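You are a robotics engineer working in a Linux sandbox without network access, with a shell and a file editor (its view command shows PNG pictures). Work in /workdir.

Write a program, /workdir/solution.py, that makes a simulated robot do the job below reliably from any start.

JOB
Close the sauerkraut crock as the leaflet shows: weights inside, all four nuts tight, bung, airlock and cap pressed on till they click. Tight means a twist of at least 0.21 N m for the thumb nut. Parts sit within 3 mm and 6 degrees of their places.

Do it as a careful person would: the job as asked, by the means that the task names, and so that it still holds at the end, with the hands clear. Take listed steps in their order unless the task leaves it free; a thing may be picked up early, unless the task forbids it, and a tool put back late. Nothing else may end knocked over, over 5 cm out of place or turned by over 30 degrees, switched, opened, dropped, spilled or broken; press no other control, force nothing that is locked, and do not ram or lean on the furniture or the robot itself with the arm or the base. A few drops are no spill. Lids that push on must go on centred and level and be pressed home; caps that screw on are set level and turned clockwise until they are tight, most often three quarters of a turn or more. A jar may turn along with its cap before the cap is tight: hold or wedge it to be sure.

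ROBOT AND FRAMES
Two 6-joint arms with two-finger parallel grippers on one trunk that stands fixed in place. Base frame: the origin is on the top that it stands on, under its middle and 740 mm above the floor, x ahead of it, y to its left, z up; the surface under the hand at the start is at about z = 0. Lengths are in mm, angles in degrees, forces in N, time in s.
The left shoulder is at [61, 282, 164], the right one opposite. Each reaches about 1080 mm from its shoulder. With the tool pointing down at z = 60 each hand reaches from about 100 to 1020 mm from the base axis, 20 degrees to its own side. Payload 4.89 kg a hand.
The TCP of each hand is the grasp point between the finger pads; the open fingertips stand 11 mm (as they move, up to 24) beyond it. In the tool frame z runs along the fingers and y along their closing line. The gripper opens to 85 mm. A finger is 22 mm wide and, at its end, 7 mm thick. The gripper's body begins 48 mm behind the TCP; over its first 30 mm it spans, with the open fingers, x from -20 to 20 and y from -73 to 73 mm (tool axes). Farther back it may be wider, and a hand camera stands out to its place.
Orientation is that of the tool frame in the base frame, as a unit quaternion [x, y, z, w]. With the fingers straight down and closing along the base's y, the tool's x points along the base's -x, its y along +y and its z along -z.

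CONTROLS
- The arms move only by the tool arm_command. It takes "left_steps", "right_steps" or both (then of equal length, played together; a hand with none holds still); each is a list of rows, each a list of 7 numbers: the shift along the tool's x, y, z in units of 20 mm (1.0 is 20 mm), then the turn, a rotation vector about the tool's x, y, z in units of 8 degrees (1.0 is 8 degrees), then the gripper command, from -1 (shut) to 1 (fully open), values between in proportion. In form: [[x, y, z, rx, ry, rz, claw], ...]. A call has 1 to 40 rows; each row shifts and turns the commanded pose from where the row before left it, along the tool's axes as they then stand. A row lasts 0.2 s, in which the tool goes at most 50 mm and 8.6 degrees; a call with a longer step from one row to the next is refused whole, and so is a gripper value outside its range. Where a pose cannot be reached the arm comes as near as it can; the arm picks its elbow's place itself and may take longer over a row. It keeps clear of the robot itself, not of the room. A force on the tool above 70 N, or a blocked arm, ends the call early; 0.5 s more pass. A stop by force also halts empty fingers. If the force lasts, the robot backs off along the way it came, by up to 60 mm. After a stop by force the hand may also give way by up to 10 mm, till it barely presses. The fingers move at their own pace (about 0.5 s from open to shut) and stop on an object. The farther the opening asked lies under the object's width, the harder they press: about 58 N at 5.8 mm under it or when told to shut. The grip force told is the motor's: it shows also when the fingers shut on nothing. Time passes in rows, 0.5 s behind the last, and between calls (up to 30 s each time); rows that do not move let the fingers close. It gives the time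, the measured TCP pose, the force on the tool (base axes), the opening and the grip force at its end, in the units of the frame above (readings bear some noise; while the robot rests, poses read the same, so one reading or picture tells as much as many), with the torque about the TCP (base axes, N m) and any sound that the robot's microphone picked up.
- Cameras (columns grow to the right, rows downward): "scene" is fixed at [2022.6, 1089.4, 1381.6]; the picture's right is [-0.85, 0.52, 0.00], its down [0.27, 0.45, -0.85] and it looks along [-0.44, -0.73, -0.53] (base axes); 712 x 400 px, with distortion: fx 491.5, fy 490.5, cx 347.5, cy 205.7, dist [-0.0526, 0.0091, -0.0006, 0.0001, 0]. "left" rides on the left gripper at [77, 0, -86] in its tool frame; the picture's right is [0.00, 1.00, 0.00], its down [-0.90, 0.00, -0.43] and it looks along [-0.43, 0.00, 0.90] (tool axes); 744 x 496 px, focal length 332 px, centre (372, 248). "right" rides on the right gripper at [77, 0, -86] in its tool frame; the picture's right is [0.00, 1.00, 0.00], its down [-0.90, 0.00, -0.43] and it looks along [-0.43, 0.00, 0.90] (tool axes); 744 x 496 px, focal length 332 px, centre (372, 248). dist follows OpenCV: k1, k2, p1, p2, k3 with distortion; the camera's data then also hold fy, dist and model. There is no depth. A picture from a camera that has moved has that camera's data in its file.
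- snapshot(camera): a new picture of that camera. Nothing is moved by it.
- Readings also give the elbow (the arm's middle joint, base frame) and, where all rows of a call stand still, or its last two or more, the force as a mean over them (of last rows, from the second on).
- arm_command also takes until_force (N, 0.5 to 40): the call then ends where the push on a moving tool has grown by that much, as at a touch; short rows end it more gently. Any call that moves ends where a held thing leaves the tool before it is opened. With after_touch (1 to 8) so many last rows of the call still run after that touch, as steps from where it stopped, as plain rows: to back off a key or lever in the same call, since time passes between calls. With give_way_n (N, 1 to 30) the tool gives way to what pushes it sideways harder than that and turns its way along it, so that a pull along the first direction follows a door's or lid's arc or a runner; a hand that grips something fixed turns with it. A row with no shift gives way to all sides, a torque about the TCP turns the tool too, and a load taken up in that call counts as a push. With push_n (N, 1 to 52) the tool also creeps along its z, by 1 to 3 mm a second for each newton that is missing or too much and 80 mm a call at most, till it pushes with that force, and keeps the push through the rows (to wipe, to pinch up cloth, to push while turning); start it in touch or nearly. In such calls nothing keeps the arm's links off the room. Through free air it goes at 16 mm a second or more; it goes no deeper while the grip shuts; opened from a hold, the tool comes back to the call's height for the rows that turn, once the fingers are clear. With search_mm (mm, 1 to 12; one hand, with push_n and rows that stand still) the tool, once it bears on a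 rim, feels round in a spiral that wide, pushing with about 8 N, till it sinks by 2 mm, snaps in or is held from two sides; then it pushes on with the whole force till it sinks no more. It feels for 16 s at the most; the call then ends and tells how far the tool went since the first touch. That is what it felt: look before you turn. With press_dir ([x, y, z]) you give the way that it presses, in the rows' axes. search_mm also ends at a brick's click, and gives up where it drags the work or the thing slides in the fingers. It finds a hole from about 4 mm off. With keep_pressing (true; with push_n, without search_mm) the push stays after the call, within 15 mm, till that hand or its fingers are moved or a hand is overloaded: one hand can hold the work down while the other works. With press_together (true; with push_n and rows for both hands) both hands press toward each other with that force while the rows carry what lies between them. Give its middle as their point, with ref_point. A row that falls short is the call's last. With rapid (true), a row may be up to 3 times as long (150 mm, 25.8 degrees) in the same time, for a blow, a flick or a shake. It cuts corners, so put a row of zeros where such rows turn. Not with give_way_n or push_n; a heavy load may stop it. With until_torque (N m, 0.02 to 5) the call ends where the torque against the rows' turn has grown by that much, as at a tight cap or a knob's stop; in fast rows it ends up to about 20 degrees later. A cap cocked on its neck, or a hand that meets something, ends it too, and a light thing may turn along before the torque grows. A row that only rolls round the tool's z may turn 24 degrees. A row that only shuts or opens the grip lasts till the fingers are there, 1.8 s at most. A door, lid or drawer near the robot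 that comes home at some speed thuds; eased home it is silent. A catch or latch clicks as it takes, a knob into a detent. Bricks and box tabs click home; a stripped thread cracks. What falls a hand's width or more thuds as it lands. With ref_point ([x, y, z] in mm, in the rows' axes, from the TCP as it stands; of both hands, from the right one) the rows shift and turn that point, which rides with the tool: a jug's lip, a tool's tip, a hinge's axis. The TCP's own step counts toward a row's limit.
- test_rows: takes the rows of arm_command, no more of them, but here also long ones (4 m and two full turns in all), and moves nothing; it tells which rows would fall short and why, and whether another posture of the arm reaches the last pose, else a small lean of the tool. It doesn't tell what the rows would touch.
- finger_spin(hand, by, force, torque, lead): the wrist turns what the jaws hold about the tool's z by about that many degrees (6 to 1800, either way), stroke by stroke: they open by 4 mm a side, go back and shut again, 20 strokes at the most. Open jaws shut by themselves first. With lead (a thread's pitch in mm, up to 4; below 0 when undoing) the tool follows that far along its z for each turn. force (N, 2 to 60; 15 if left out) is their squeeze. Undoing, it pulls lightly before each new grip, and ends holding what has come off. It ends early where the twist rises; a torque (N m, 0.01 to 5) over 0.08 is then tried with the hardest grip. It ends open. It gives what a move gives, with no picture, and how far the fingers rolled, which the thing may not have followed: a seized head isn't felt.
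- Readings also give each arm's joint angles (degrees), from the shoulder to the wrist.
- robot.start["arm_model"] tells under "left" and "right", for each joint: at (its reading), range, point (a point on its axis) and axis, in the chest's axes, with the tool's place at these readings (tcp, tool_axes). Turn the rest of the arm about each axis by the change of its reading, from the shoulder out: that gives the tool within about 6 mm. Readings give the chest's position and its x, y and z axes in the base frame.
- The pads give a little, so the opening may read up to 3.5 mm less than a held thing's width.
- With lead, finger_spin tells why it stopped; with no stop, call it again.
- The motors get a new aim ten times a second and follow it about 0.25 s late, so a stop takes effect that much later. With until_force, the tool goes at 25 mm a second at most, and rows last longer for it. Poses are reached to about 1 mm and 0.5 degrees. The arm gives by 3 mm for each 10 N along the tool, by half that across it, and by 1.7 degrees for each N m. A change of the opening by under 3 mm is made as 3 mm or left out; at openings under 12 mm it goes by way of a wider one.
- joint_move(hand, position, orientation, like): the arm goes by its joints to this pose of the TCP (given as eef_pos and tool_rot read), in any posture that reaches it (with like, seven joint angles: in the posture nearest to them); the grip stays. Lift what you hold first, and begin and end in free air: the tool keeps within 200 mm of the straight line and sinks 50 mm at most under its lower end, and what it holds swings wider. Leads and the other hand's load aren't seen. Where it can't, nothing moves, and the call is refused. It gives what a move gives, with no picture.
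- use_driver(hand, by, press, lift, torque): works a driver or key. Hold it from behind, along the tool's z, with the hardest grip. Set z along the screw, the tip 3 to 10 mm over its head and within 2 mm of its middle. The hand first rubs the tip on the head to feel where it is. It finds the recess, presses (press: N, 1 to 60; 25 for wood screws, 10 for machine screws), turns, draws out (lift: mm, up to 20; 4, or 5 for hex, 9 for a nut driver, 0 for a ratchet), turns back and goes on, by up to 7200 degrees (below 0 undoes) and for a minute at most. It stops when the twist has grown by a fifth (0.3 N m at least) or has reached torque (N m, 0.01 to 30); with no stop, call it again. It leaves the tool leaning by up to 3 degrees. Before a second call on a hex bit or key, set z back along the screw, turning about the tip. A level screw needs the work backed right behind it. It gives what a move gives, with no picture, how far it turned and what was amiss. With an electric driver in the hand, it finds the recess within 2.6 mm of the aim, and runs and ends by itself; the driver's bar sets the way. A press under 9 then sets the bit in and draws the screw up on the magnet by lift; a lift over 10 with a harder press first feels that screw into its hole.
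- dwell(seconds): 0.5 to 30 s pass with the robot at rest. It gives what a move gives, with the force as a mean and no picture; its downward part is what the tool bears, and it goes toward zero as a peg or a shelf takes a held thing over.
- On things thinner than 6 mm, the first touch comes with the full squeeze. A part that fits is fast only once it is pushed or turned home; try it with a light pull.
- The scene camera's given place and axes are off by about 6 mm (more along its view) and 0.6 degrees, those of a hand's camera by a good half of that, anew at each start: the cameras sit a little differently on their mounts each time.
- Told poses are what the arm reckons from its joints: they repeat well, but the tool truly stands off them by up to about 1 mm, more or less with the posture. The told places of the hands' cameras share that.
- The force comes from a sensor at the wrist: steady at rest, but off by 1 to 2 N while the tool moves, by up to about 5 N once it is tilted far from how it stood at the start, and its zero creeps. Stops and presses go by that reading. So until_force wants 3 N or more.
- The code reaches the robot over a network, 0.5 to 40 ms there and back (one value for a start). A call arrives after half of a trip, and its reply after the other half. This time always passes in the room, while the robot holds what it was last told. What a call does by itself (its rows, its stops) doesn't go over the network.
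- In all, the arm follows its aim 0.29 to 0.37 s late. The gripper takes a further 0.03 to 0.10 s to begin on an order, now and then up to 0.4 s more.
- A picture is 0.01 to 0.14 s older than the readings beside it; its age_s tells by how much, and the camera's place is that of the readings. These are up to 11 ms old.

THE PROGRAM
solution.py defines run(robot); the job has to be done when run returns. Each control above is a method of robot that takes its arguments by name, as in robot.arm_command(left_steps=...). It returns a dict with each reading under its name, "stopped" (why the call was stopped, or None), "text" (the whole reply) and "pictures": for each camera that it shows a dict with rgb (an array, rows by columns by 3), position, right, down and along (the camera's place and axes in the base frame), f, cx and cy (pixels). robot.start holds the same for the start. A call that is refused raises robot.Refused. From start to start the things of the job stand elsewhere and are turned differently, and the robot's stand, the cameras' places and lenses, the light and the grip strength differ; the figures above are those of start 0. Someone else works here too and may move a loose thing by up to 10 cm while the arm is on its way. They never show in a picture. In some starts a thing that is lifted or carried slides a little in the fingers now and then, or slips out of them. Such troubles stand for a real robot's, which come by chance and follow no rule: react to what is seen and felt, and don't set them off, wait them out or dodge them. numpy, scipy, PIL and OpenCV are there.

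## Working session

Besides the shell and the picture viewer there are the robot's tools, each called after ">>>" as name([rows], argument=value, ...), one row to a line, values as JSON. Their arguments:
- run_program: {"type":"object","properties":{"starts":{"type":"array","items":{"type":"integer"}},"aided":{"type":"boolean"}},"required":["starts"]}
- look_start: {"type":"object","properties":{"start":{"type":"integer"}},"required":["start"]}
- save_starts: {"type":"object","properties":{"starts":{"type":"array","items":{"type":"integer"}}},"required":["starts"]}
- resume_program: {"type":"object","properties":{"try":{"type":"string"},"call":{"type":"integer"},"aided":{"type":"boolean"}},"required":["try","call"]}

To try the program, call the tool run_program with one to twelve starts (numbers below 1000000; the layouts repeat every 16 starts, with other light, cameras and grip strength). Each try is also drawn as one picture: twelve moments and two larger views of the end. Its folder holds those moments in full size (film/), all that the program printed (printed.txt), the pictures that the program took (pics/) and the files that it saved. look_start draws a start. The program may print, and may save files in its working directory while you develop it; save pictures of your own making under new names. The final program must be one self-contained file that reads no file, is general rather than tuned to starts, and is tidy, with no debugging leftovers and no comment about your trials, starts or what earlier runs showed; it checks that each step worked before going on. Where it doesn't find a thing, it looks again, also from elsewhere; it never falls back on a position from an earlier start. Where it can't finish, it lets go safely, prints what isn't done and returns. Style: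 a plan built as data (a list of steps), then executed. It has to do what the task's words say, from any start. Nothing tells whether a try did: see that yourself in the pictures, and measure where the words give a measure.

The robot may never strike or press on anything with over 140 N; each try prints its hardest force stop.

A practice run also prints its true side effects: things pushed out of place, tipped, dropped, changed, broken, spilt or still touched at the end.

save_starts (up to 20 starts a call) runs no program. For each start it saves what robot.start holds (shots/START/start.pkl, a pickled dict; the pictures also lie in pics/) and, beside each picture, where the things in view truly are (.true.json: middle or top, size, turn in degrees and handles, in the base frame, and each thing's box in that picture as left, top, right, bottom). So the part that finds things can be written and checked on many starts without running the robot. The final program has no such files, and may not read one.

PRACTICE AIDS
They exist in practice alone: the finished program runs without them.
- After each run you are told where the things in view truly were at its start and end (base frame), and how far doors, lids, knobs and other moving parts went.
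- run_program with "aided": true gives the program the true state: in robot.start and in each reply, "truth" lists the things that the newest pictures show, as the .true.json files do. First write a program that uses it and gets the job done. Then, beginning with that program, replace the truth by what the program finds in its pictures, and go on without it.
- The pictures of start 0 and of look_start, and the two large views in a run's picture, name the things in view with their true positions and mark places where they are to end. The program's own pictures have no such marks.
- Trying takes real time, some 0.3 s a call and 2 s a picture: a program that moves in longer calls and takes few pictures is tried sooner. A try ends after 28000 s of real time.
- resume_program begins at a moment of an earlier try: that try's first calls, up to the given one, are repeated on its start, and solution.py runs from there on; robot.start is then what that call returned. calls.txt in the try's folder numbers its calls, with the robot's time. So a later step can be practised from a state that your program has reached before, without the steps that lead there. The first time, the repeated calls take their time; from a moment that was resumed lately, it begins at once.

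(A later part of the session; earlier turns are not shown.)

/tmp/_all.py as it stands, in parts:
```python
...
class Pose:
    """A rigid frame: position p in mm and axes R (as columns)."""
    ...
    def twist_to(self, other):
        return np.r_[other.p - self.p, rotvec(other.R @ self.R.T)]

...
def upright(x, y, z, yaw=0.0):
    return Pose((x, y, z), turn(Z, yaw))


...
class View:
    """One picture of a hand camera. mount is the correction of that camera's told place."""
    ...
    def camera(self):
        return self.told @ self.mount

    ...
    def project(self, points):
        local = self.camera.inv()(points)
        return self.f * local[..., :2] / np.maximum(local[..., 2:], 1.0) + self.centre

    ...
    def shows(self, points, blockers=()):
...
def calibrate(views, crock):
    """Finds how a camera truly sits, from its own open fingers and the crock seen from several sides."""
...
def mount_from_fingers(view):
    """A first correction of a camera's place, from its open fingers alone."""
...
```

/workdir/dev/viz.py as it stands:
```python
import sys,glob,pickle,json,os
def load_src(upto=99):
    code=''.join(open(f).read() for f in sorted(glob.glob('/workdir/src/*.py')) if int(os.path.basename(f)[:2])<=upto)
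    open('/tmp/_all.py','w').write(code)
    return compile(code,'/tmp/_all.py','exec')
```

>>> run_program(starts=[24,25,26,27,28,29,30,31], aided=true)

```text
start 24: the program ran to its end; ended at 51 s after 28 calls; force stops 0; side effects: none; picture: runs/016_start24/film.png
truly, at the start (base frame, mm): kraut crock middle [525.0, -43.0, 81.0], turned 79.0 degrees; stoneware weight middle [471.0, -257.0, 22.0], turned 130.0 degrees; stoneware weight middle [647.0, -432.0, 22.0], turned 93.0 degrees; crock gasket middle [489.0, -421.0, 16.0], turned 93.0 degrees; crock lid middle [617.0, -268.0, 19.0], turned 93.0 degrees; airlock float middle [593.0, 351.0, 20.0], turned -12.0 degrees; thumb nut middle [510.0, 156.0, 14.0], turned -54.0 degrees; thumb nut middle [615.0, 78.0, 12.0], turned -113.0 degrees; thumb nut middle [654.0, -76.0, 10.0], turned 67.0 degrees; thumb nut middle [438.0, 226.0, 14.0], turned -86.0 degrees; rubber bung middle [368.0, 148.0, 12.0], turned 32.0 degrees; airlock cup middle [467.0, 337.0, 21.0], turned 44.0 degrees; airlock cap middle [640.0, 295.0, 10.0], turned 90.0 degrees; airlock tray middle [550.0, 255.0, 13.0], turned 90.0 degrees; lid tray middle [555.0, -346.0, 6.0], turned 93.0 degrees
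truly, at the end (base frame, mm): kraut crock middle [525.0, -43.0, 81.0], turned 79.0 degrees; stoneware weight middle [471.0, -257.0, 22.0], turned 130.0 degrees; stoneware weight middle [647.0, -432.0, 22.0], turned 93.0 degrees; crock gasket middle [489.0, -421.0, 16.0], turned 93.0 degrees; crock lid middle [617.0, -268.0, 19.0], turned 93.0 degrees; airlock float middle [593.0, 351.0, 20.0], turned -12.0 degrees; thumb nut middle [510.0, 156.0, 14.0], turned -54.0 degrees; thumb nut middle [615.0, 78.0, 12.0], turned -113.0 degrees; thumb nut middle [654.0, -76.0, 10.0], turned 67.0 degrees; thumb nut middle [438.0, 226.0, 14.0], turned -86.0 degrees; rubber bung middle [368.0, 148.0, 12.0], turned 32.0 degrees; airlock cup middle [467.0, 337.0, 21.0], turned 44.0 degrees; airlock cap middle [640.0, 295.0, 10.0], turned 90.0 degrees
47.08830690383911

start 25: the program ran to its end; ended at 50 s after 28 calls; force stops 0; side effects: none; picture: runs/016_start25/film.png
truly, at the start (base frame, mm): kraut crock middle [422.0, 87.0, 81.0], turned 94.0 degrees; stoneware weight middle [453.0, -145.0, 22.0], turned 94.0 degrees; stoneware weight middle [657.0, -314.0, 22.0], turned 94.0 degrees; crock gasket middle [499.0, -309.0, 16.0], turned 94.0 degrees; crock lid middle [622.0, -151.0, 19.0], turned 94.0 degrees; airlock float middle [430.0, 345.0, 20.0], turned -171.0 degrees; thumb nut middle [474.0, 204.0, 14.0], turned -96.0 degrees; thumb nut middle [588.0, 172.0, 13.0], turned -152.0 degrees; thumb nut middle [528.0, 221.0, 14.0], turned -36.0 degrees; thumb nut middle [459.0, 446.0, 14.0], turned -106.0 degrees; rubber bung middle [378.0, 305.0, 12.0], turned 67.0 degrees; airlock cup middle [537.0, 466.0, 21.0], turned -88.0 degrees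; airlock cap middle [640.0, 395.0, 10.0], turned 90.0 degrees; crock leaflet middle [201.0, 101.0, 133.0], turned 96.0 degrees; lid tray middle [563.0, -231.0, 6.0], turned 94.0 degrees; airlock tray middle [550.0, 355.0, 13.0], turned 90.0 degrees
truly, at the end (base frame, mm): kraut crock middle [422.0, 87.0, 81.0], turned 94.0 degrees; stoneware weight middle [453.0, -145.0, 22.0], turned 94.0 degrees; stoneware weight middle [657.0, -314.0, 22.0], turned 94.0 degrees; crock gasket middle [499.0, -309.0, 16.0], turned 94.0 degrees; crock lid middle [622.0, -151.0, 19.0], turned 94.0 degrees; airlock float middle [430.0, 345.0, 20.0], turned -171.0 degrees; thumb nut middle [474.0, 204.0, 14.0], turned -96.0 degrees; thumb nut middle [588.0, 172.0, 13.0], turned -152.0 degrees; thumb nut middle [528.0, 221.0, 14.0], turned -36.0 degrees; thumb nut middle [459.0, 446.0, 14.0], turned -106.0 degrees; rubber bung middle [378.0, 305.0, 12.0], turned 67.0 degrees; airlock cup middle [537.0, 466.0, 21.0], turned -88.0 degrees; airlock cap middle [640.0, 395.0, 10.0], turned 90.0 degrees; crock leaflet middle [202.0, 101.0, 133.0], turned 96.0 degrees
45.035584688186646

start 26: the program ran to its end; ended at 51 s after 28 calls; force stops 0; side effects: none; picture: runs/016_start26/film.png
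truly, at the start (base frame, mm): kraut crock middle [446.0, -52.0, 81.0], turned -168.0 degrees; stoneware weight middle [437.0, -283.0, 22.0], turned 6.0 degrees; stoneware weight middle [647.0, -429.0, 22.0], turned 97.0 degrees; crock gasket middle [488.0, -429.0, 16.0], turned 97.0 degrees; crock lid middle [605.0, -268.0, 19.0], turned 97.0 degrees; airlock float middle [437.0, 238.0, 20.0], turned -176.0 degrees; thumb nut middle [503.0, 116.0, 14.0], turned -163.0 degrees; thumb nut middle [412.0, 65.0, 10.0], turned -97.0 degrees; thumb nut middle [631.0, 191.0, 14.0], turned -2.0 degrees; thumb nut middle [574.0, 364.0, 14.0], turned 90.0 degrees; rubber bung middle [416.0, 122.0, 16.0], turned -83.0 degrees; airlock cup middle [498.0, 341.0, 21.0], turned 47.0 degrees; airlock cap middle [640.0, 295.0, 10.0], turned 90.0 degrees; airlock tray middle [550.0, 255.0, 13.0], turned 90.0 degrees; lid tray middle [549.0, -349.0, 6.0], turned 97.0 degrees; crock leaflet middle [214.0, -18.0, 133.0], turned 94.0 degrees
truly, at the end (base frame, mm): kraut crock middle [446.0, -52.0, 81.0], turned -168.0 degrees; stoneware weight middle [437.0, -283.0, 22.0], turned 6.0 degrees; stoneware weight middle [647.0, -429.0, 22.0], turned 97.0 degrees; crock gasket middle [488.0, -429.0, 16.0], turned 97.0 degrees; crock lid middle [605.0, -268.0, 19.0], turned 97.0 degrees; airlock float middle [437.0, 238.0, 20.0], turned -176.0 degrees; thumb nut middle [503.0, 116.0, 14.0], turned -163.0 degrees; thumb nut middle [412.0, 65.0, 10.0], turned -97.0 degrees; thumb nut middle [631.0, 191.0, 14.0], turned -2.0 degrees; thumb nut middle [574.0, 364.0, 14.0], turned 90.0 degrees; rubber bung middle [416.0, 122.0, 16.0], turned -83.0 degrees; airlock cup middle [498.0,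 341.0, 21.0], turned 47.0 degrees; airlock cap middle [640.0, 295.0, 10.0], turned 90.0 degrees
47.51352572441101

start 27: the program ran to its end; ended at 51 s after 28 calls; force stops 0; side effects: none; picture: runs/016_start27/film.png
truly, at the start (base frame, mm): kraut crock middle [561.0, 119.0, 81.0], turned 27.0 degrees; stoneware weight middle [459.0, -59.0, 22.0], turned -177.0 degrees; stoneware weight middle [654.0, -253.0, 22.0], turned 93.0 degrees; crock gasket middle [496.0, -243.0, 16.0], turned 93.0 degrees; crock lid middle [624.0, -89.0, 19.0], turned 93.0 degrees; airlock float middle [438.0, 481.0, 20.0], turned -71.0 degrees; thumb nut middle [621.0, 305.0, 14.0], turned -81.0 degrees; thumb nut middle [640.0, 360.0, 14.0], turned 107.0 degrees; thumb nut middle [479.0, 318.0, 14.0], turned -6.0 degrees; thumb nut middle [551.0, 392.0, 14.0], turned -73.0 degrees; rubber bung middle [411.0, 269.0, 16.0], turned -159.0 degrees; airlock cup middle [494.0, 512.0, 21.0], turned 168.0 degrees; airlock cap middle [640.0, 445.0, 10.0], turned 90.0 degrees; airlock tray middle [550.0, 405.0, 13.0], turned 90.0 degrees; crock leaflet middle [200.0, 97.0, 133.0], turned 89.0 degrees; lid tray middle [562.0, -167.0, 6.0], turned 93.0 degrees
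truly, at the end (base frame, mm): kraut crock middle [561.0, 119.0, 81.0], turned 27.0 degrees; stoneware weight middle [459.0, -59.0, 22.0], turned -177.0 degrees; stoneware weight middle [654.0, -253.0, 22.0], turned 93.0 degrees; crock gasket middle [496.0, -243.0, 16.0], turned 93.0 degrees; crock lid middle [624.0, -89.0, 19.0], turned 93.0 degrees; airlock float middle [438.0, 481.0, 20.0], turned -71.0 degrees; thumb nut middle [621.0, 305.0, 14.0], turned -81.0 degrees; thumb nut middle [640.0, 360.0, 14.0], turned 107.0 degrees; thumb nut middle [479.0, 318.0, 14.0], turned -6.0 degrees; thumb nut middle [551.0, 392.0, 14.0], turned -73.0 degrees; rubber bung middle [411.0, 269.0, 16.0], turned -159.0 degrees; airlock cup middle [494.0, 512.0, 21.0], turned 168.0 degrees; airlock cap middle [640.0, 445.0, 10.0], turned 90.0 degrees; crock leaflet middle [200.0, 97.0, 133.0], turned 89.0 degrees
46.656397104263306

start 28: the program ran to its end; ended at 50 s after 28 calls; force stops 0; side effects: none; picture: runs/016_start28/film.png
truly, at the start (base frame, mm): kraut crock middle [567.0, 60.0, 81.0], turned 30.0 degrees; stoneware weight middle [460.0, -152.0, 22.0], turned 127.0 degrees; stoneware weight middle [652.0, -349.0, 22.0], turned 88.0 degrees; crock gasket middle [495.0, -326.0, 16.0], turned 88.0 degrees; crock lid middle [634.0, -183.0, 19.0], turned 88.0 degrees; airlock float middle [435.0, 336.0, 20.0], turned 66.0 degrees; thumb nut middle [482.0, 263.0, 14.0], turned -135.0 degrees; thumb nut middle [640.0, 310.0, 14.0], turned 107.0 degrees; thumb nut middle [408.0, -9.0, 10.0], turned 4.0 degrees; thumb nut middle [426.0, 277.0, 14.0], turned 59.0 degrees; rubber bung middle [376.0, 277.0, 12.0], turned -95.0 degrees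; airlock cup middle [444.0, 381.0, 21.0], turned -165.0 degrees; airlock cap middle [640.0, 395.0, 10.0], turned 90.0 degrees; airlock tray middle [550.0, 355.0, 13.0], turned 90.0 degrees; lid tray middle [567.0, -256.0, 6.0], turned 88.0 degrees; crock leaflet middle [171.0, 55.0, 133.0], turned 88.0 degrees
truly, at the end (base frame, mm): kraut crock middle [567.0, 60.0, 81.0], turned 30.0 degrees; stoneware weight middle [460.0, -152.0, 22.0], turned 127.0 degrees; stoneware weight middle [652.0, -349.0, 22.0], turned 88.0 degrees; crock gasket middle [495.0, -326.0, 16.0], turned 88.0 degrees; crock lid middle [634.0, -183.0, 19.0], turned 88.0 degrees; airlock float middle [435.0, 336.0, 20.0], turned 66.0 degrees; thumb nut middle [482.0, 263.0, 14.0], turned -135.0 degrees; thumb nut middle [640.0, 310.0, 14.0], turned 107.0 degrees; thumb nut middle [408.0, -9.0, 10.0], turned 4.0 degrees; thumb nut middle [426.0, 277.0, 14.0], turned 59.0 degrees; rubber bung middle [376.0, 277.0, 12.0], turned -95.0 degrees; airlock cup middle [444.0, 381.0, 21.0], turned -165.0 degrees; airlock cap middle [640.0, 395.0, 10.0], turned 90.0 degrees
47.68463373184204

start 29: the program ran to its end; ended at 52 s after 28 calls; force stops 0; side effects: none; picture: runs/016_start29/film.png
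truly, at the start (base frame, mm): kraut crock middle [496.0, 33.0, 81.0], turned 93.0 degrees; stoneware weight middle [457.0, -192.0, 22.0], turned 140.0 degrees; stoneware weight middle [631.0, -385.0, 22.0], turned 83.0 degrees; crock gasket middle [477.0, -348.0, 16.0], turned 83.0 degrees; crock lid middle [629.0, -219.0, 19.0], turned 83.0 degrees; airlock float middle [587.0, 386.0, 20.0], turned 92.0 degrees; thumb nut middle [655.0, 79.0, 10.0], turned 160.0 degrees; thumb nut middle [607.0, 182.0, 14.0], turned 145.0 degrees; thumb nut middle [641.0, -53.0, 10.0], turned 169.0 degrees; thumb nut middle [392.0, 339.0, 14.0], turned 101.0 degrees; rubber bung middle [387.0, 245.0, 16.0], turned 23.0 degrees; airlock cup middle [534.0, 361.0, 21.0], turned -24.0 degrees; airlock cap middle [632.0, 347.0, 10.0], turned 76.0 degrees; airlock tray middle [536.0, 329.0, 13.0], turned 76.0 degrees; lid tray middle [556.0, -285.0, 6.0], turned 83.0 degrees; crock leaflet middle [203.0, 7.0, 133.0], turned 85.0 degrees
truly, at the end (base frame, mm): kraut crock middle [496.0, 33.0, 81.0], turned 93.0 degrees; stoneware weight middle [457.0, -192.0, 22.0], turned 140.0 degrees; stoneware weight middle [631.0, -385.0, 22.0], turned 83.0 degrees; crock gasket middle [477.0, -348.0, 16.0], turned 83.0 degrees; crock lid middle [629.0, -219.0, 19.0], turned 83.0 degrees; airlock float middle [587.0, 386.0, 20.0], turned 92.0 degrees; thumb nut middle [655.0, 79.0, 10.0], turned 160.0 degrees; thumb nut middle [607.0, 182.0, 14.0], turned 145.0 degrees; thumb nut middle [641.0, -53.0, 10.0], turned 169.0 degrees; thumb nut middle [392.0, 339.0, 14.0], turned 101.0 degrees; rubber bung middle [387.0, 245.0, 16.0], turned 23.0 degrees; airlock cup middle [534.0, 361.0,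 21.0], turned -24.0 degrees; airlock cap middle [632.0, 347.0, 10.0], turned 76.0 degrees
47.511507511138916

start 30: the program ran to its end; ended at 51 s after 28 calls; force stops 0; side effects: none; picture: runs/016_start30/film.png
truly, at the start (base frame, mm): kraut crock middle [515.0, -35.0, 81.0], turned -110.0 degrees; stoneware weight middle [467.0, -276.0, 22.0], turned -69.0 degrees; stoneware weight middle [653.0, -431.0, 22.0], turned 96.0 degrees; crock gasket middle [495.0, -429.0, 16.0], turned 96.0 degrees; crock lid middle [614.0, -269.0, 19.0], turned 96.0 degrees; airlock float middle [598.0, 351.0, 20.0], turned 129.0 degrees; thumb nut middle [639.0, 109.0, 14.0], turned 30.0 degrees; thumb nut middle [633.0, 171.0, 14.0], turned 36.0 degrees; thumb nut middle [554.0, 108.0, 14.0], turned 23.0 degrees; thumb nut middle [433.0, 336.0, 14.0], turned -155.0 degrees; rubber bung middle [367.0, 165.0, 12.0], turned -174.0 degrees; airlock cup middle [512.0, 313.0, 21.0], turned 94.0 degrees; airlock cap middle [640.0, 295.0, 10.0], turned 90.0 degrees; airlock tray middle [550.0, 255.0, 13.0], turned 90.0 degrees; lid tray middle [557.0, -350.0, 6.0], turned 96.0 degrees
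truly, at the end (base frame, mm): kraut crock middle [515.0, -35.0, 81.0], turned -110.0 degrees; stoneware weight middle [467.0, -276.0, 22.0], turned -69.0 degrees; stoneware weight middle [653.0, -431.0, 22.0], turned 96.0 degrees; crock gasket middle [495.0, -429.0, 16.0], turned 96.0 degrees; crock lid middle [614.0, -269.0, 19.0], turned 96.0 degrees; airlock float middle [598.0, 351.0, 20.0], turned 129.0 degrees; thumb nut middle [639.0, 109.0, 14.0], turned 30.0 degrees; thumb nut middle [633.0, 171.0, 14.0], turned 36.0 degrees; thumb nut middle [554.0, 108.0, 14.0], turned 23.0 degrees; thumb nut middle [433.0, 336.0, 14.0], turned -155.0 degrees; rubber bung middle [367.0, 165.0, 12.0], turned -174.0 degrees; airlock cup middle [512.0, 313.0, 21.0], turned 94.0 degrees; airlock cap middle [640.0, 295.0, 10.0], turned 90.0 degrees
47.26062059402466

start 31: the program ran to its end; ended at 51 s after 28 calls; force stops 0; side effects: none; picture: runs/016_start31/film.png
truly, at the start (base frame, mm): kraut crock middle [471.0, -36.0, 81.0], turned 61.0 degrees; stoneware weight middle [457.0, -225.0, 22.0], turned 89.0 degrees; stoneware weight middle [645.0, -413.0, 22.0], turned 89.0 degrees; crock gasket middle [487.0, -393.0, 16.0], turned 89.0 degrees; crock lid middle [625.0, -248.0, 19.0], turned 89.0 degrees; airlock float middle [518.0, 193.0, 20.0], turned 11.0 degrees; thumb nut middle [637.0, -76.0, 10.0], turned 0.0 degrees; thumb nut middle [654.0, 158.0, 14.0], turned -20.0 degrees; thumb nut middle [522.0, 102.0, 15.0], turned -57.0 degrees; thumb nut middle [416.0, 186.0, 14.0], turned 73.0 degrees; rubber bung middle [470.0, 165.0, 16.0], turned 90.0 degrees; airlock cup middle [459.0, 353.0, 21.0], turned -27.0 degrees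; airlock cap middle [640.0, 295.0, 10.0], turned 90.0 degrees; lid tray middle [558.0, -322.0, 6.0], turned 89.0 degrees; airlock tray middle [550.0, 255.0, 13.0], turned 90.0 degrees
truly, at the end (base frame, mm): kraut crock middle [471.0, -36.0, 81.0], turned 61.0 degrees; stoneware weight middle [457.0, -225.0, 22.0], turned 89.0 degrees; stoneware weight middle [645.0, -413.0, 22.0], turned 89.0 degrees; crock gasket middle [487.0, -393.0, 16.0], turned 89.0 degrees; crock lid middle [625.0, -248.0, 19.0], turned 89.0 degrees; airlock float middle [518.0, 193.0, 20.0], turned 11.0 degrees; thumb nut middle [637.0, -76.0, 10.0], turned 0.0 degrees; thumb nut middle [654.0, 158.0, 14.0], turned -20.0 degrees; thumb nut middle [522.0, 102.0, 15.0], turned -57.0 degrees; thumb nut middle [416.0, 186.0, 14.0], turned 73.0 degrees; rubber bung middle [470.0, 165.0, 16.0], turned 90.0 degrees; airlock cup middle [459.0, 353.0, 21.0], turned -27.0 degrees; airlock cap middle [640.0, 295.0, 10.0], turned 90.0 degrees
48.8699209690094
```

```bash
cd /workdir && cat > dev/data.py <<'EOF'
import sys; sys.path.insert(0,'/workdir/dev')
from viz import *
exec(load_src(int(os.environ.get('UPTO',99))))
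np.set_printoptions(suppress=True,precision=1,linewidth=190)
def views_of(LOG):
    out=[]
    for tag,side,rgb,p,R,mp,mR,tp,tR,w in LOG:
        v=View(dict(rgb=rgb,position=p,right=R[:,0],down=R[:,1],along=R[:,2],f=332.,cx=372,cy=248),Pose(mp,mR),Pose(tp,tR),w); v.tag=tag; v.side=side; out.append(v)
    return out
def survey(s):
    LOG,T=pickle.load(open(glob.glob(f'/workdir/runs/01[56]_start{16+s}/log.pkl')[0],'rb'))
    return views_of(LOG),T
def mont(ims,cols,out='/tmp/m1.png'):
    h=max(i.shape[0] for i in ims); w=max(i.shape[1] for i in ims); rows=(len(ims)+cols-1)//cols
    M=np.zeros((rows*h,cols*w,3),np.uint8)
    for k,i in enumerate(ims): M[k//cols*h:k//cols*h+i.shape[0],k%cols*w:k%cols*w+i.shape[1]]=i if i.ndim==3 else i[...,None]
    s=min(1,2000/M.shape[1],1400/M.shape[0])
    if s<1: M=cv2.resize(M,None,fx=s,fy=s,interpolation=cv2.INTER_AREA)
    cv2.imwrite(out,M[...,::-1])
EOF
python3 - <<'EOF'
exec(open('/workdir/dev/data.py').read())
ims=[]
for s in (9,7):
    V,T=survey(s); ims+=[v.rgb for v in V if v.tag!='cal' or v.side=='left'][:9]
    j=json.load(open(glob.glob(f'/workdir/runs/01[56]_start{16+s}/pics/000_left.json')[0])); print({k:j[k] for k in ('f','cx','cy')})
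mont(ims,5)
EOF
```

```text
{'f': 332.0, 'cx': 372.0, 'cy': 248.0}
{'f': 332.0, 'cx': 372.0, 'cy': 248.0}
```

View /tmp/m1.png

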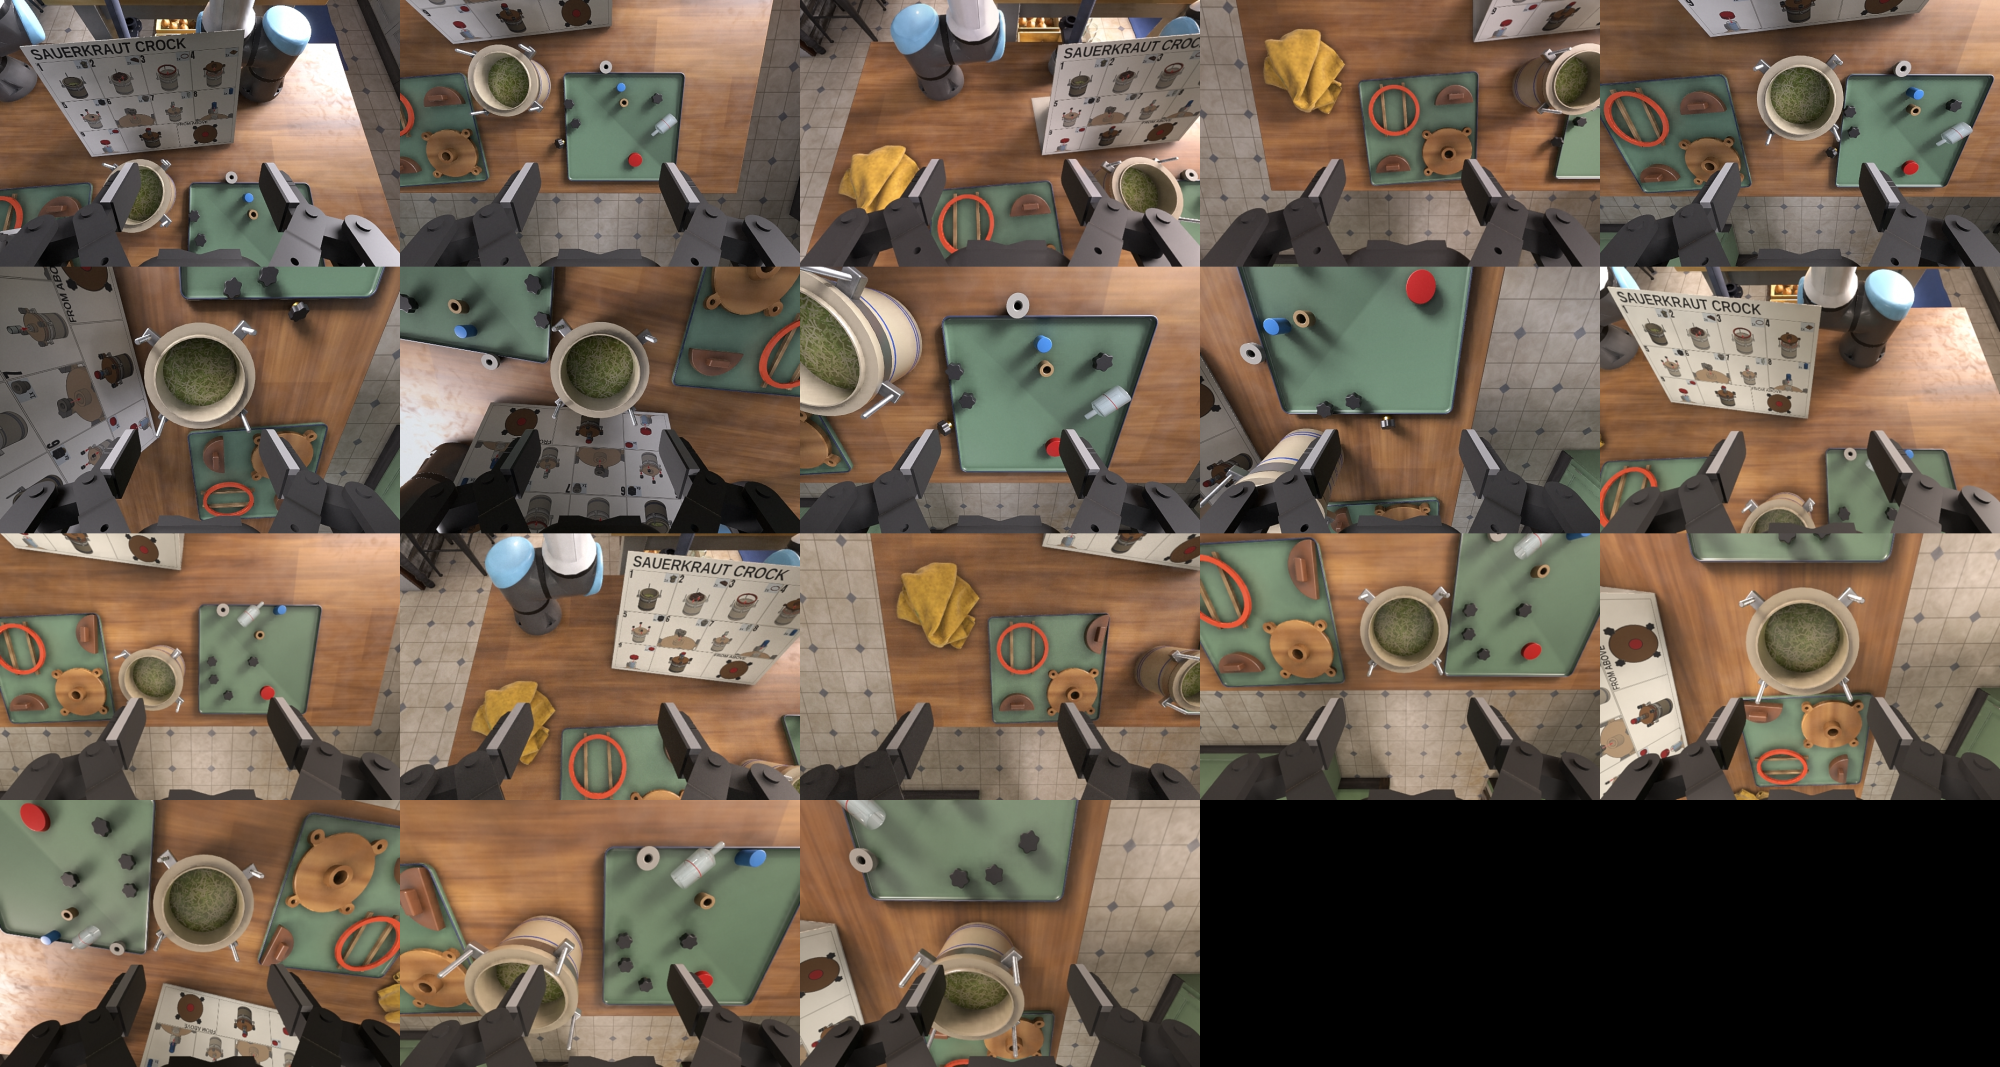

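```bash
cd /workdir && cat >> dev/data.py <<'EOF'
def calibrated(s):
    f=f'/tmp/cal{s}.pkl'
    V,T=survey(s)
    if not os.path.exists(f):
        c=[t for t in T if 'kraut' in t['name']][0]; M={}
        for side in ('left','right'):
            C=[v for v in V if v.side==side and v.tag=='cal']; m=mount_from_fingers(C[0])
            for v in C: v.mount=m
            m2,ck=calibrate(C,upright(*c['centre'][:2],0,c['yaw'])); M[side]=(m2.p,m2.R,m.p)
            print(s,side,m.p,Pose().twist_to(m2),ck.p-c['centre'],round(ck.yaw-c['yaw'],1))
        pickle.dump(M,open(f,'wb'))
    M=pickle.load(open(f,'rb'))
    for v in V: v.mount=Pose(*M[v.side][:2]); v.rough=Pose(M[v.side][2])
    return V,T
def crop(v,p,mm=45,size=200):
    c=v.project(np.array(p,float)); r=mm*v.f/np.linalg.norm(v.camera.p-p); k=size/2/r
    return cv2.warpAffine(v.rgb,np.array([[k,0,size/2-k*c[0]],[0,k,size/2-k*c[1]]]),(size,size),flags=cv2.INTER_CUBIC)
EOF
python3 - <<'EOF'
exec(open('/workdir/dev/data.py').read())
for s in range(16): calibrated(s)
ims=[]
for s,p in ((9,(588,172,13)),(5,(366,399,14)),(8,(615,78,12)),(1,(400,425,42)),(15,(522,102,15))):
    V,T=calibrated(s); print([t for t in T if np.linalg.norm(np.array(t['centre'])-p)<3])
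    W=[v for v in V if v.shows(np.array([p],float),[v.gripper])[0]]; W.sort(key=lambda v:np.linalg.norm(v.camera.p-p))
    row=[crop(v,p,size=240) for v in W[:7]]; ims+=row+[np.zeros((240,240,3),np.uint8)]*(7-len(row))
mont(ims,7)
EOF
```

```text
0 left [-0.8 -1.1 -3.4] [-0.3 -0.4 -4.   0.3 -0.2  0.1] [ -1.3  -0.2 -81. ] -0.3
0 right [-0.2  0.3 -2.3] [-0.1  0.1 -2.1 -0.  -0.2 -0.2] [ -0.2   0.5 -81. ] -0.3
1 left [0.1 1.1 4.5] [-0.4  1.1  4.5 -0.   0.2 -0.2] [  1.6   1.4 -81. ] -0.0
1 right [4.6 1.1 8.5] [ 4.   1.   7.8 -0.3 -0.1 -0.7] [  1.9   0.5 -81. ] -0.3Traceback (most recent call last):
  File "<stdin>", line 2, in <module>
  File "<string>", line 32, in calibrated
TypeError: tuple indices must be integers or slices, not str
```

View /tmp/m1.png

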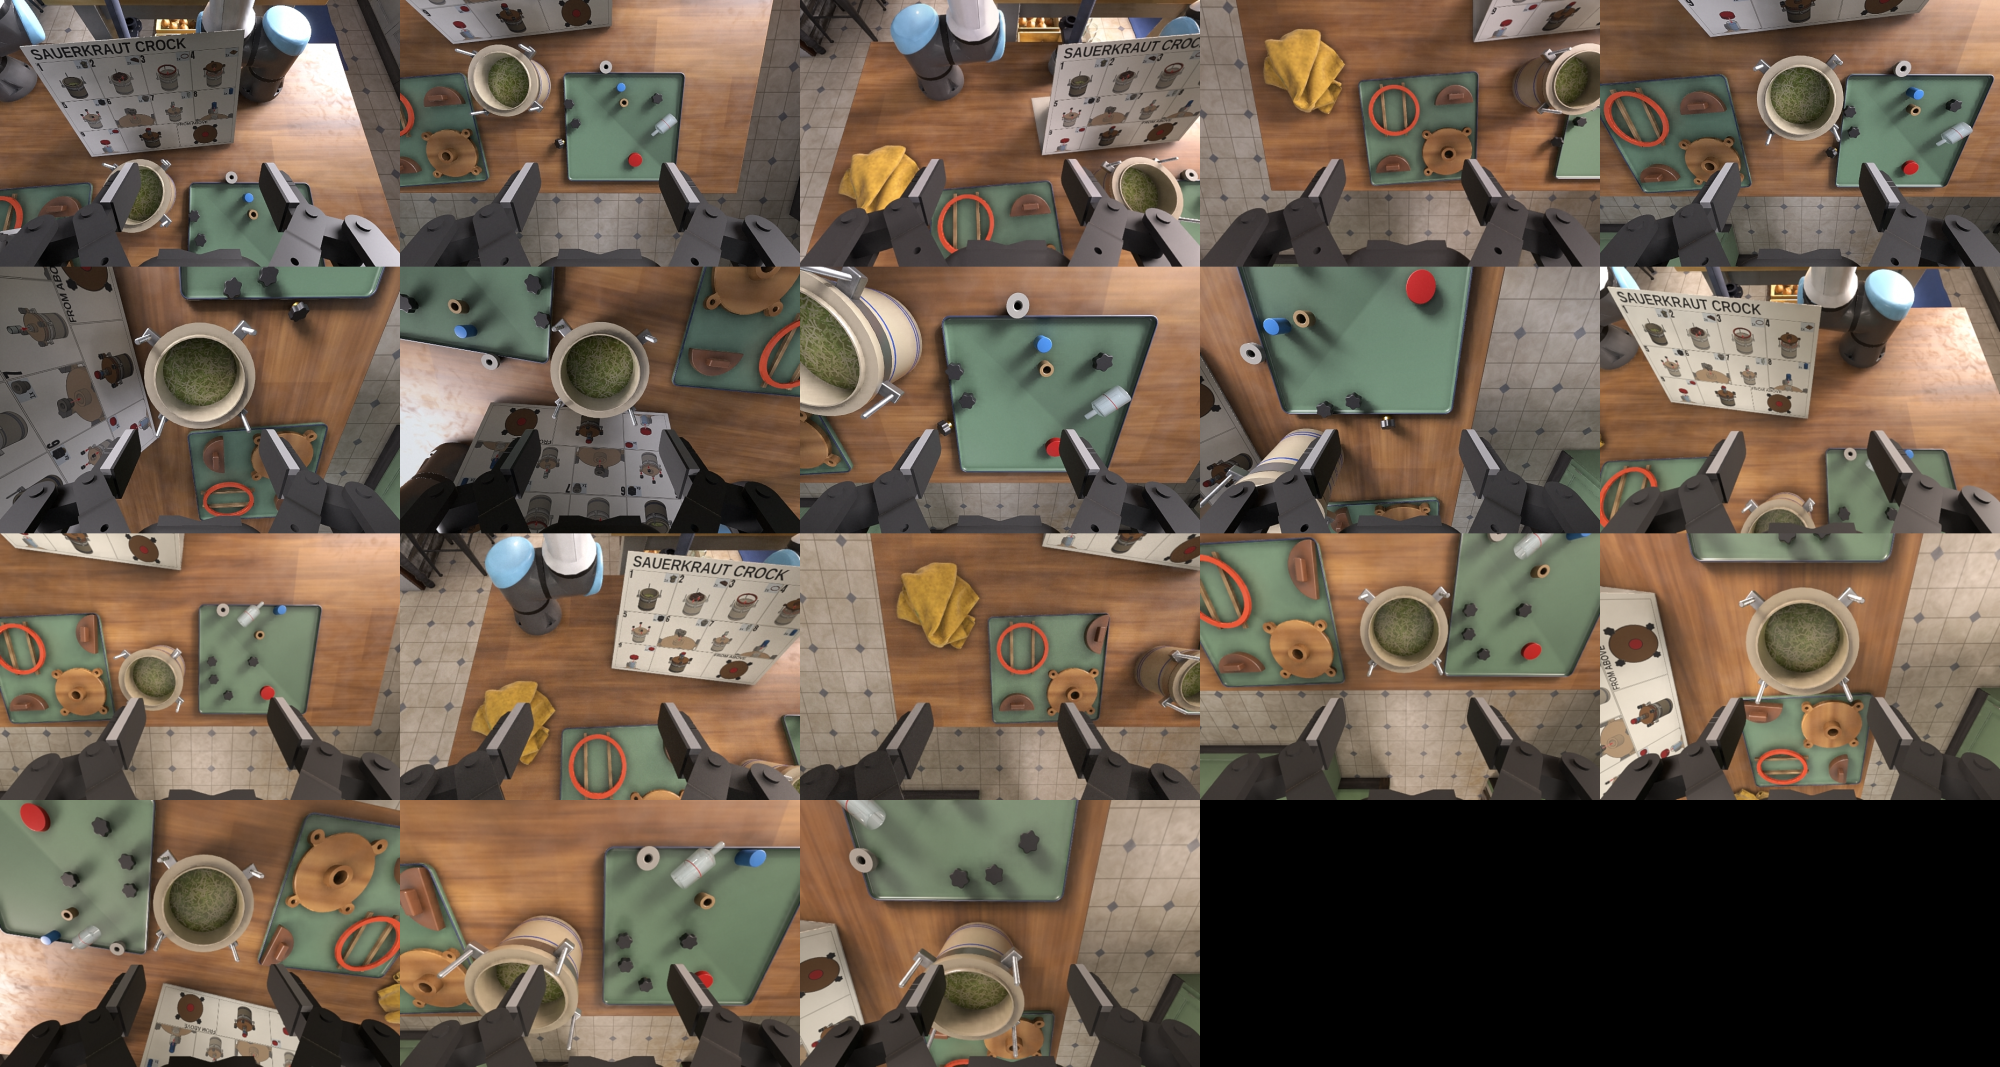

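```bash
cd /workdir && ls -la runs/01[56]_*/log.pkl; sed -n 28,34p dev/data.py; python3 - <<'EOF'
import pickle,glob
for f in sorted(glob.glob('/workdir/runs/01[56]_*/log.pkl')):
    L,T=pickle.load(open(f,'rb')); print(f,len(L),len(T),type(T[0]))
EOF
```

```text
-rw-r--r-- 1 agent agent 13293832 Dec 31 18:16 runs/015_start16/log.pkl
-rw-r--r-- 1 agent agent 13293851 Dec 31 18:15 runs/015_start17/log.pkl
-rw-r--r-- 1 agent agent 13293832 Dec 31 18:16 runs/015_start18/log.pkl
-rw-r--r-- 1 agent agent 13293832 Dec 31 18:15 runs/015_start19/log.pkl
-rw-r--r-- 1 agent agent 13293832 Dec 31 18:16 runs/015_start20/log.pkl
-rw-r--r-- 1 agent agent 13293832 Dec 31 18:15 runs/015_start21/log.pkl
-rw-r--r-- 1 agent agent 13293832 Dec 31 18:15 runs/015_start22/log.pkl
-rw-r--r-- 1 agent agent 13294256 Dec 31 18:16 runs/015_start23/log.pkl
-rw-r--r-- 1 agent agent 13293832 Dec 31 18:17 runs/016_start24/log.pkl
-rw-r--r-- 1 agent agent 13294015 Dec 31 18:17 runs/016_start25/log.pkl
-rw-r--r-- 1 agent agent 13293832 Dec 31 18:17 runs/016_start26/log.pkl
-rw-r--r-- 1 agent agent 13293832 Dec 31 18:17 runs/016_start27/log.pkl
-rw-r--r-- 1 agent agent 13293996 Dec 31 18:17 runs/016_start28/log.pkl
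-rw-r--r-- 1 agent agent 13293832 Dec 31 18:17 runs/016_start29/log.pkl
-rw-r--r-- 1 agent agent 13293832 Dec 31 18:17 runs/016_start30/log.pkl
-rw-r--r-- 1 agent agent 13293832 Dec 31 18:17 runs/016_start31/log.pkl
            m2,ck=calibrate(C,upright(*c['centre'][:2],0,c['yaw'])); M[side]=(m2.p,m2.R,m.p)
            print(s,side,m.p,Pose().twist_to(m2),ck.p-c['centre'],round(ck.yaw-c['yaw'],1))
        pickle.dump(M,open(f,'wb'))
    M=pickle.load(open(f,'rb'))
    for v in V: v.mount=Pose(*M[v.side][:2]); v.rough=Pose(M[v.side][2])
    return V,T
def crop(v,p,mm=45,size=200):
/workdir/runs/015_start16/log.pkl 12 16 <class 'dict'>
/workdir/runs/015_start17/log.pkl 12 16 <class 'dict'>
/workdir/runs/015_start18/log.pkl 12 16 <class 'dict'>
/workdir/runs/015_start19/log.pkl 12 16 <class 'dict'>
/workdir/runs/015_start20/log.pkl 12 16 <class 'dict'>
/workdir/runs/015_start21/log.pkl 12 16 <class 'dict'>
/workdir/runs/015_start22/log.pkl 12 16 <class 'dict'>
/workdir/runs/015_start23/log.pkl 12 17 <class 'dict'>
/workdir/runs/016_start24/log.pkl 12 16 <class 'dict'>
/workdir/runs/016_start25/log.pkl 12 17 <class 'dict'>
/workdir/runs/016_start26/log.pkl 12 16 <class 'dict'>
/workdir/runs/016_start27/log.pkl 12 16 <class 'dict'>
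/workdir/runs/016_start28/log.pkl 12 17 <class 'dict'>
/workdir/runs/016_start29/log.pkl 12 16 <class 'dict'>
/workdir/runs/016_start30/log.pkl 12 16 <class 'dict'>
/workdir/runs/016_start31/log.pkl 12 16 <class 'dict'>
```

```bash
cd /workdir && mkdir -p /tmp/cache && sed -i "s#/tmp/cal{s}.pkl#/tmp/cache/cal{s}.pkl#" dev/data.py
python3 - <<'EOF'
exec(open('/workdir/dev/data.py').read())
for s in range(16): calibrated(s)
ims=[]
for s,p in ((9,(588,172,13)),(5,(366,399,14)),(8,(615,78,12)),(1,(400,425,42)),(15,(522,102,15))):
    V,T=calibrated(s); print([t for t in T if np.linalg.norm(np.array(t['centre'])-p)<3])
    W=[v for v in V if v.shows(np.array([p],float),[v.gripper])[0]]; W.sort(key=lambda v:np.linalg.norm(v.camera.p-p))
    row=[crop(v,p,size=240) for v in W[:7]]; ims+=row+[np.zeros((240,240,3),np.uint8)]*(7-len(row))
mont(ims,7)
EOF
```

```text
0 left [-0.8 -1.1 -3.4] [-0.3 -0.4 -4.   0.3 -0.2  0.1] [ -1.3  -0.2 -81. ] -0.3
0 right [-0.2  0.3 -2.3] [-0.1  0.1 -2.1 -0.  -0.2 -0.2] [ -0.2   0.5 -81. ] -0.3
1 left [0.1 1.1 4.5] [-0.4  1.1  4.5 -0.   0.2 -0.2] [  1.6   1.4 -81. ] -0.0
1 right [4.6 1.1 8.5] [ 4.   1.   7.8 -0.3 -0.1 -0.7] [  1.9   0.5 -81. ] -0.3
2 left [3.1 3.4 3.8] [ 2.9  3.2  3.7 -0.2  0.2  0.1] [  0.4  -0.2 -81. ] 0.2
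2 right [ 5.2  1.5 -0.4] [ 5.7  1.8 -0.4  0.2 -0.2  0. ] [  1.7  -0.9 -81. ] -0.0
3 left [-0.5 -1.5  3.2] [-0.2 -0.7  2.6  0.4 -0.   0.2] [ -0.9  -0.1 -81. ] 0.1
3 right [ 3.  -3.6 -3.3] [ 2.7 -3.9 -3.2 -0.2  0.1 -0. ] [  1.3  -0.1 -81. ] 0.1
4 left [1.1 4.3 0.2] [ 2.2  3.8  0.3 -0.3 -0.5  0.2] [  0.3  -0.  -81. ] 0.3
4 right [-1.2 -0.2 -1.4] [-1.2  0.6 -2.   0.4 -0.1 -0.3] [  0.9  -0.8 -81. ] 0.0
5 left [ 1.   0.1 10.7] [ 1.4 -0.2 10.9 -0.2 -0.3 -0.1] [ -0.8   0.2 -81. ] -0.1
5 right [0.3 2.4 6.6] [-0.6  2.3  6.8  0.   0.2 -0.5] [ -0.7   0.9 -81. ] 0.1
6 left [ 2.7 -0.6  8.5] [2.3 0.8 7.5 0.8 0.4 0.2] [ -0.8  -0.  -81. ] 0.4
6 right [ 0.6  1.8 -5.9] [ 0.4  1.1 -5.8 -0.4  0.1 -0. ] [  0.1   1.8 -81. ] 0.2
7 left [-4.4 -0.7 -1.4] [-3.1 -0.2 -1.7  0.3 -0.5  0.4] [ -0.5   0.  -81. ] 0.1
7 right [ 2.1 -3.5  0.2] [ 0.8 -3.7  0.3 -0.1  0.6 -0.1] [ -0.6   1.3 -81. ] 0.5
8 left [-0.3 -1.1 -2. ] [-0.  -0.6 -2.5  0.2  0.   0.4] [ -0.2  -0.1 -81. ] -0.4
8 right [-0.5  0.7 -0.3] [ 0.3  1.5 -0.6  0.5 -0.3  0.2] [ -0.9  -0.7 -81. ] -0.3
9 left [ 0.  -0.2 -4.5] [ 0.2  0.6 -4.8  0.5 -0.1  0. ] [  0.  -0. -81.] -0.1
9 right [ -3.3   2.  -12.8] [ -3.6   2.1 -12.8   0.    0.1   0. ] [ -0.3   0.6 -81. ] -0.2
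10 left [0.8 4.3 4.3] [ 1.   3.9  4.5 -0.2  0.   0.2] [  0.3   0.6 -81. ] -0.0
10 right [-4.9 -0.5 -3.1] [-4.3 -0.6 -3.   0.  -0.3 -0.1] [  0.4  -0.5 -81. ] -0.3
11 left [ 2.4  1.3 -5.7] [ 1.1  1.2 -5.9 -0.1  0.5 -0.4] [ -0.8  -0.3 -81. ] -0.5
11 right [ 0.4 -1.9 -2.2] [-0.1 -1.5 -2.2  0.3  0.4  0.4] [ -0.7   0.3 -81. ] -0.3
12 left [-3.4  0.  -2.2] [-3.5 -0.  -1.8  0.1 -0.1 -0.4] [  0.4   0.1 -81. ] -0.1
12 right [ 3.6  2.  -5.6] [ 3.8  2.4 -5.6  0.2 -0.1  0. ] [ -0.4  -0.2 -81. ] -0.0
13 left [-2.1  1.   2.2] [-1.3  1.5  1.8  0.2 -0.4  0. ] [ -0.2   0.9 -81. ] 0.4
13 right [ 0.9 -1.1 -6.7] [ 1.5 -1.  -6.7  0.  -0.2  0.1] [  0.1   0.5 -81. ] 0.1
14 left [ 2.  -2.   4.9] [ 3.  -1.6  4.8  0.2 -0.4  0.2] [  0.2   0.1 -81. ] -0.4
14 right [-0.5 -0.9  0.4] [-0.6 -1.5  0.6 -0.3  0.1  0.1] [  0.4   0.5 -81. ] -0.4
15 left [2.7 2.  3.6] [2.5 2.3 3.6 0.2 0.1 0. ] [  0.1  -0.3 -81. ] 0.2
15 right [ 1.5  2.2 -5.4] [ 1.7  2.  -5.3 -0.1 -0.1  0.1] [  0.4  -0.4 -81. ] -0.0
[{'name': 'thumb nut', 'centre': [588.0, 172.0, 13.0], 'size': [30.0, 30.0, 20.0], 'yaw': -152.0, 'tilt': 43, 'foot_top_z': [-8.0, 34.0]}]
[{'name': 'rubber bung', 'centre': [366.0, 399.0, 14.0], 'size': [32.0, 32.0, 23.0], 'yaw': 92.0, 'tilt': 68, 'foot_top_z': [-9.0, 36.0]}]
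[{'name': 'thumb nut', 'centre': [615.0, 78.0, 12.0], 'size': [30.0, 30.0, 20.0], 'yaw': -113.0, 'tilt': 16, 'foot_top_z': [-3.0, 27.0]}]
[{'name': 'airlock cup', 'centre': [400.0, 425.0, 42.0], 'size': [34.0, 34.0, 75.0], 'yaw': -106.0, 'tilt': 0, 'foot_top_z': [4.0, 79.0]}]
[{'name': 'thumb nut', 'centre': [522.0, 102.0, 15.0], 'size': [30.0, 30.0, 20.0], 'yaw': -57.0, 'tilt': 3, 'foot_top_z': [3.0, 26.0]}]
```

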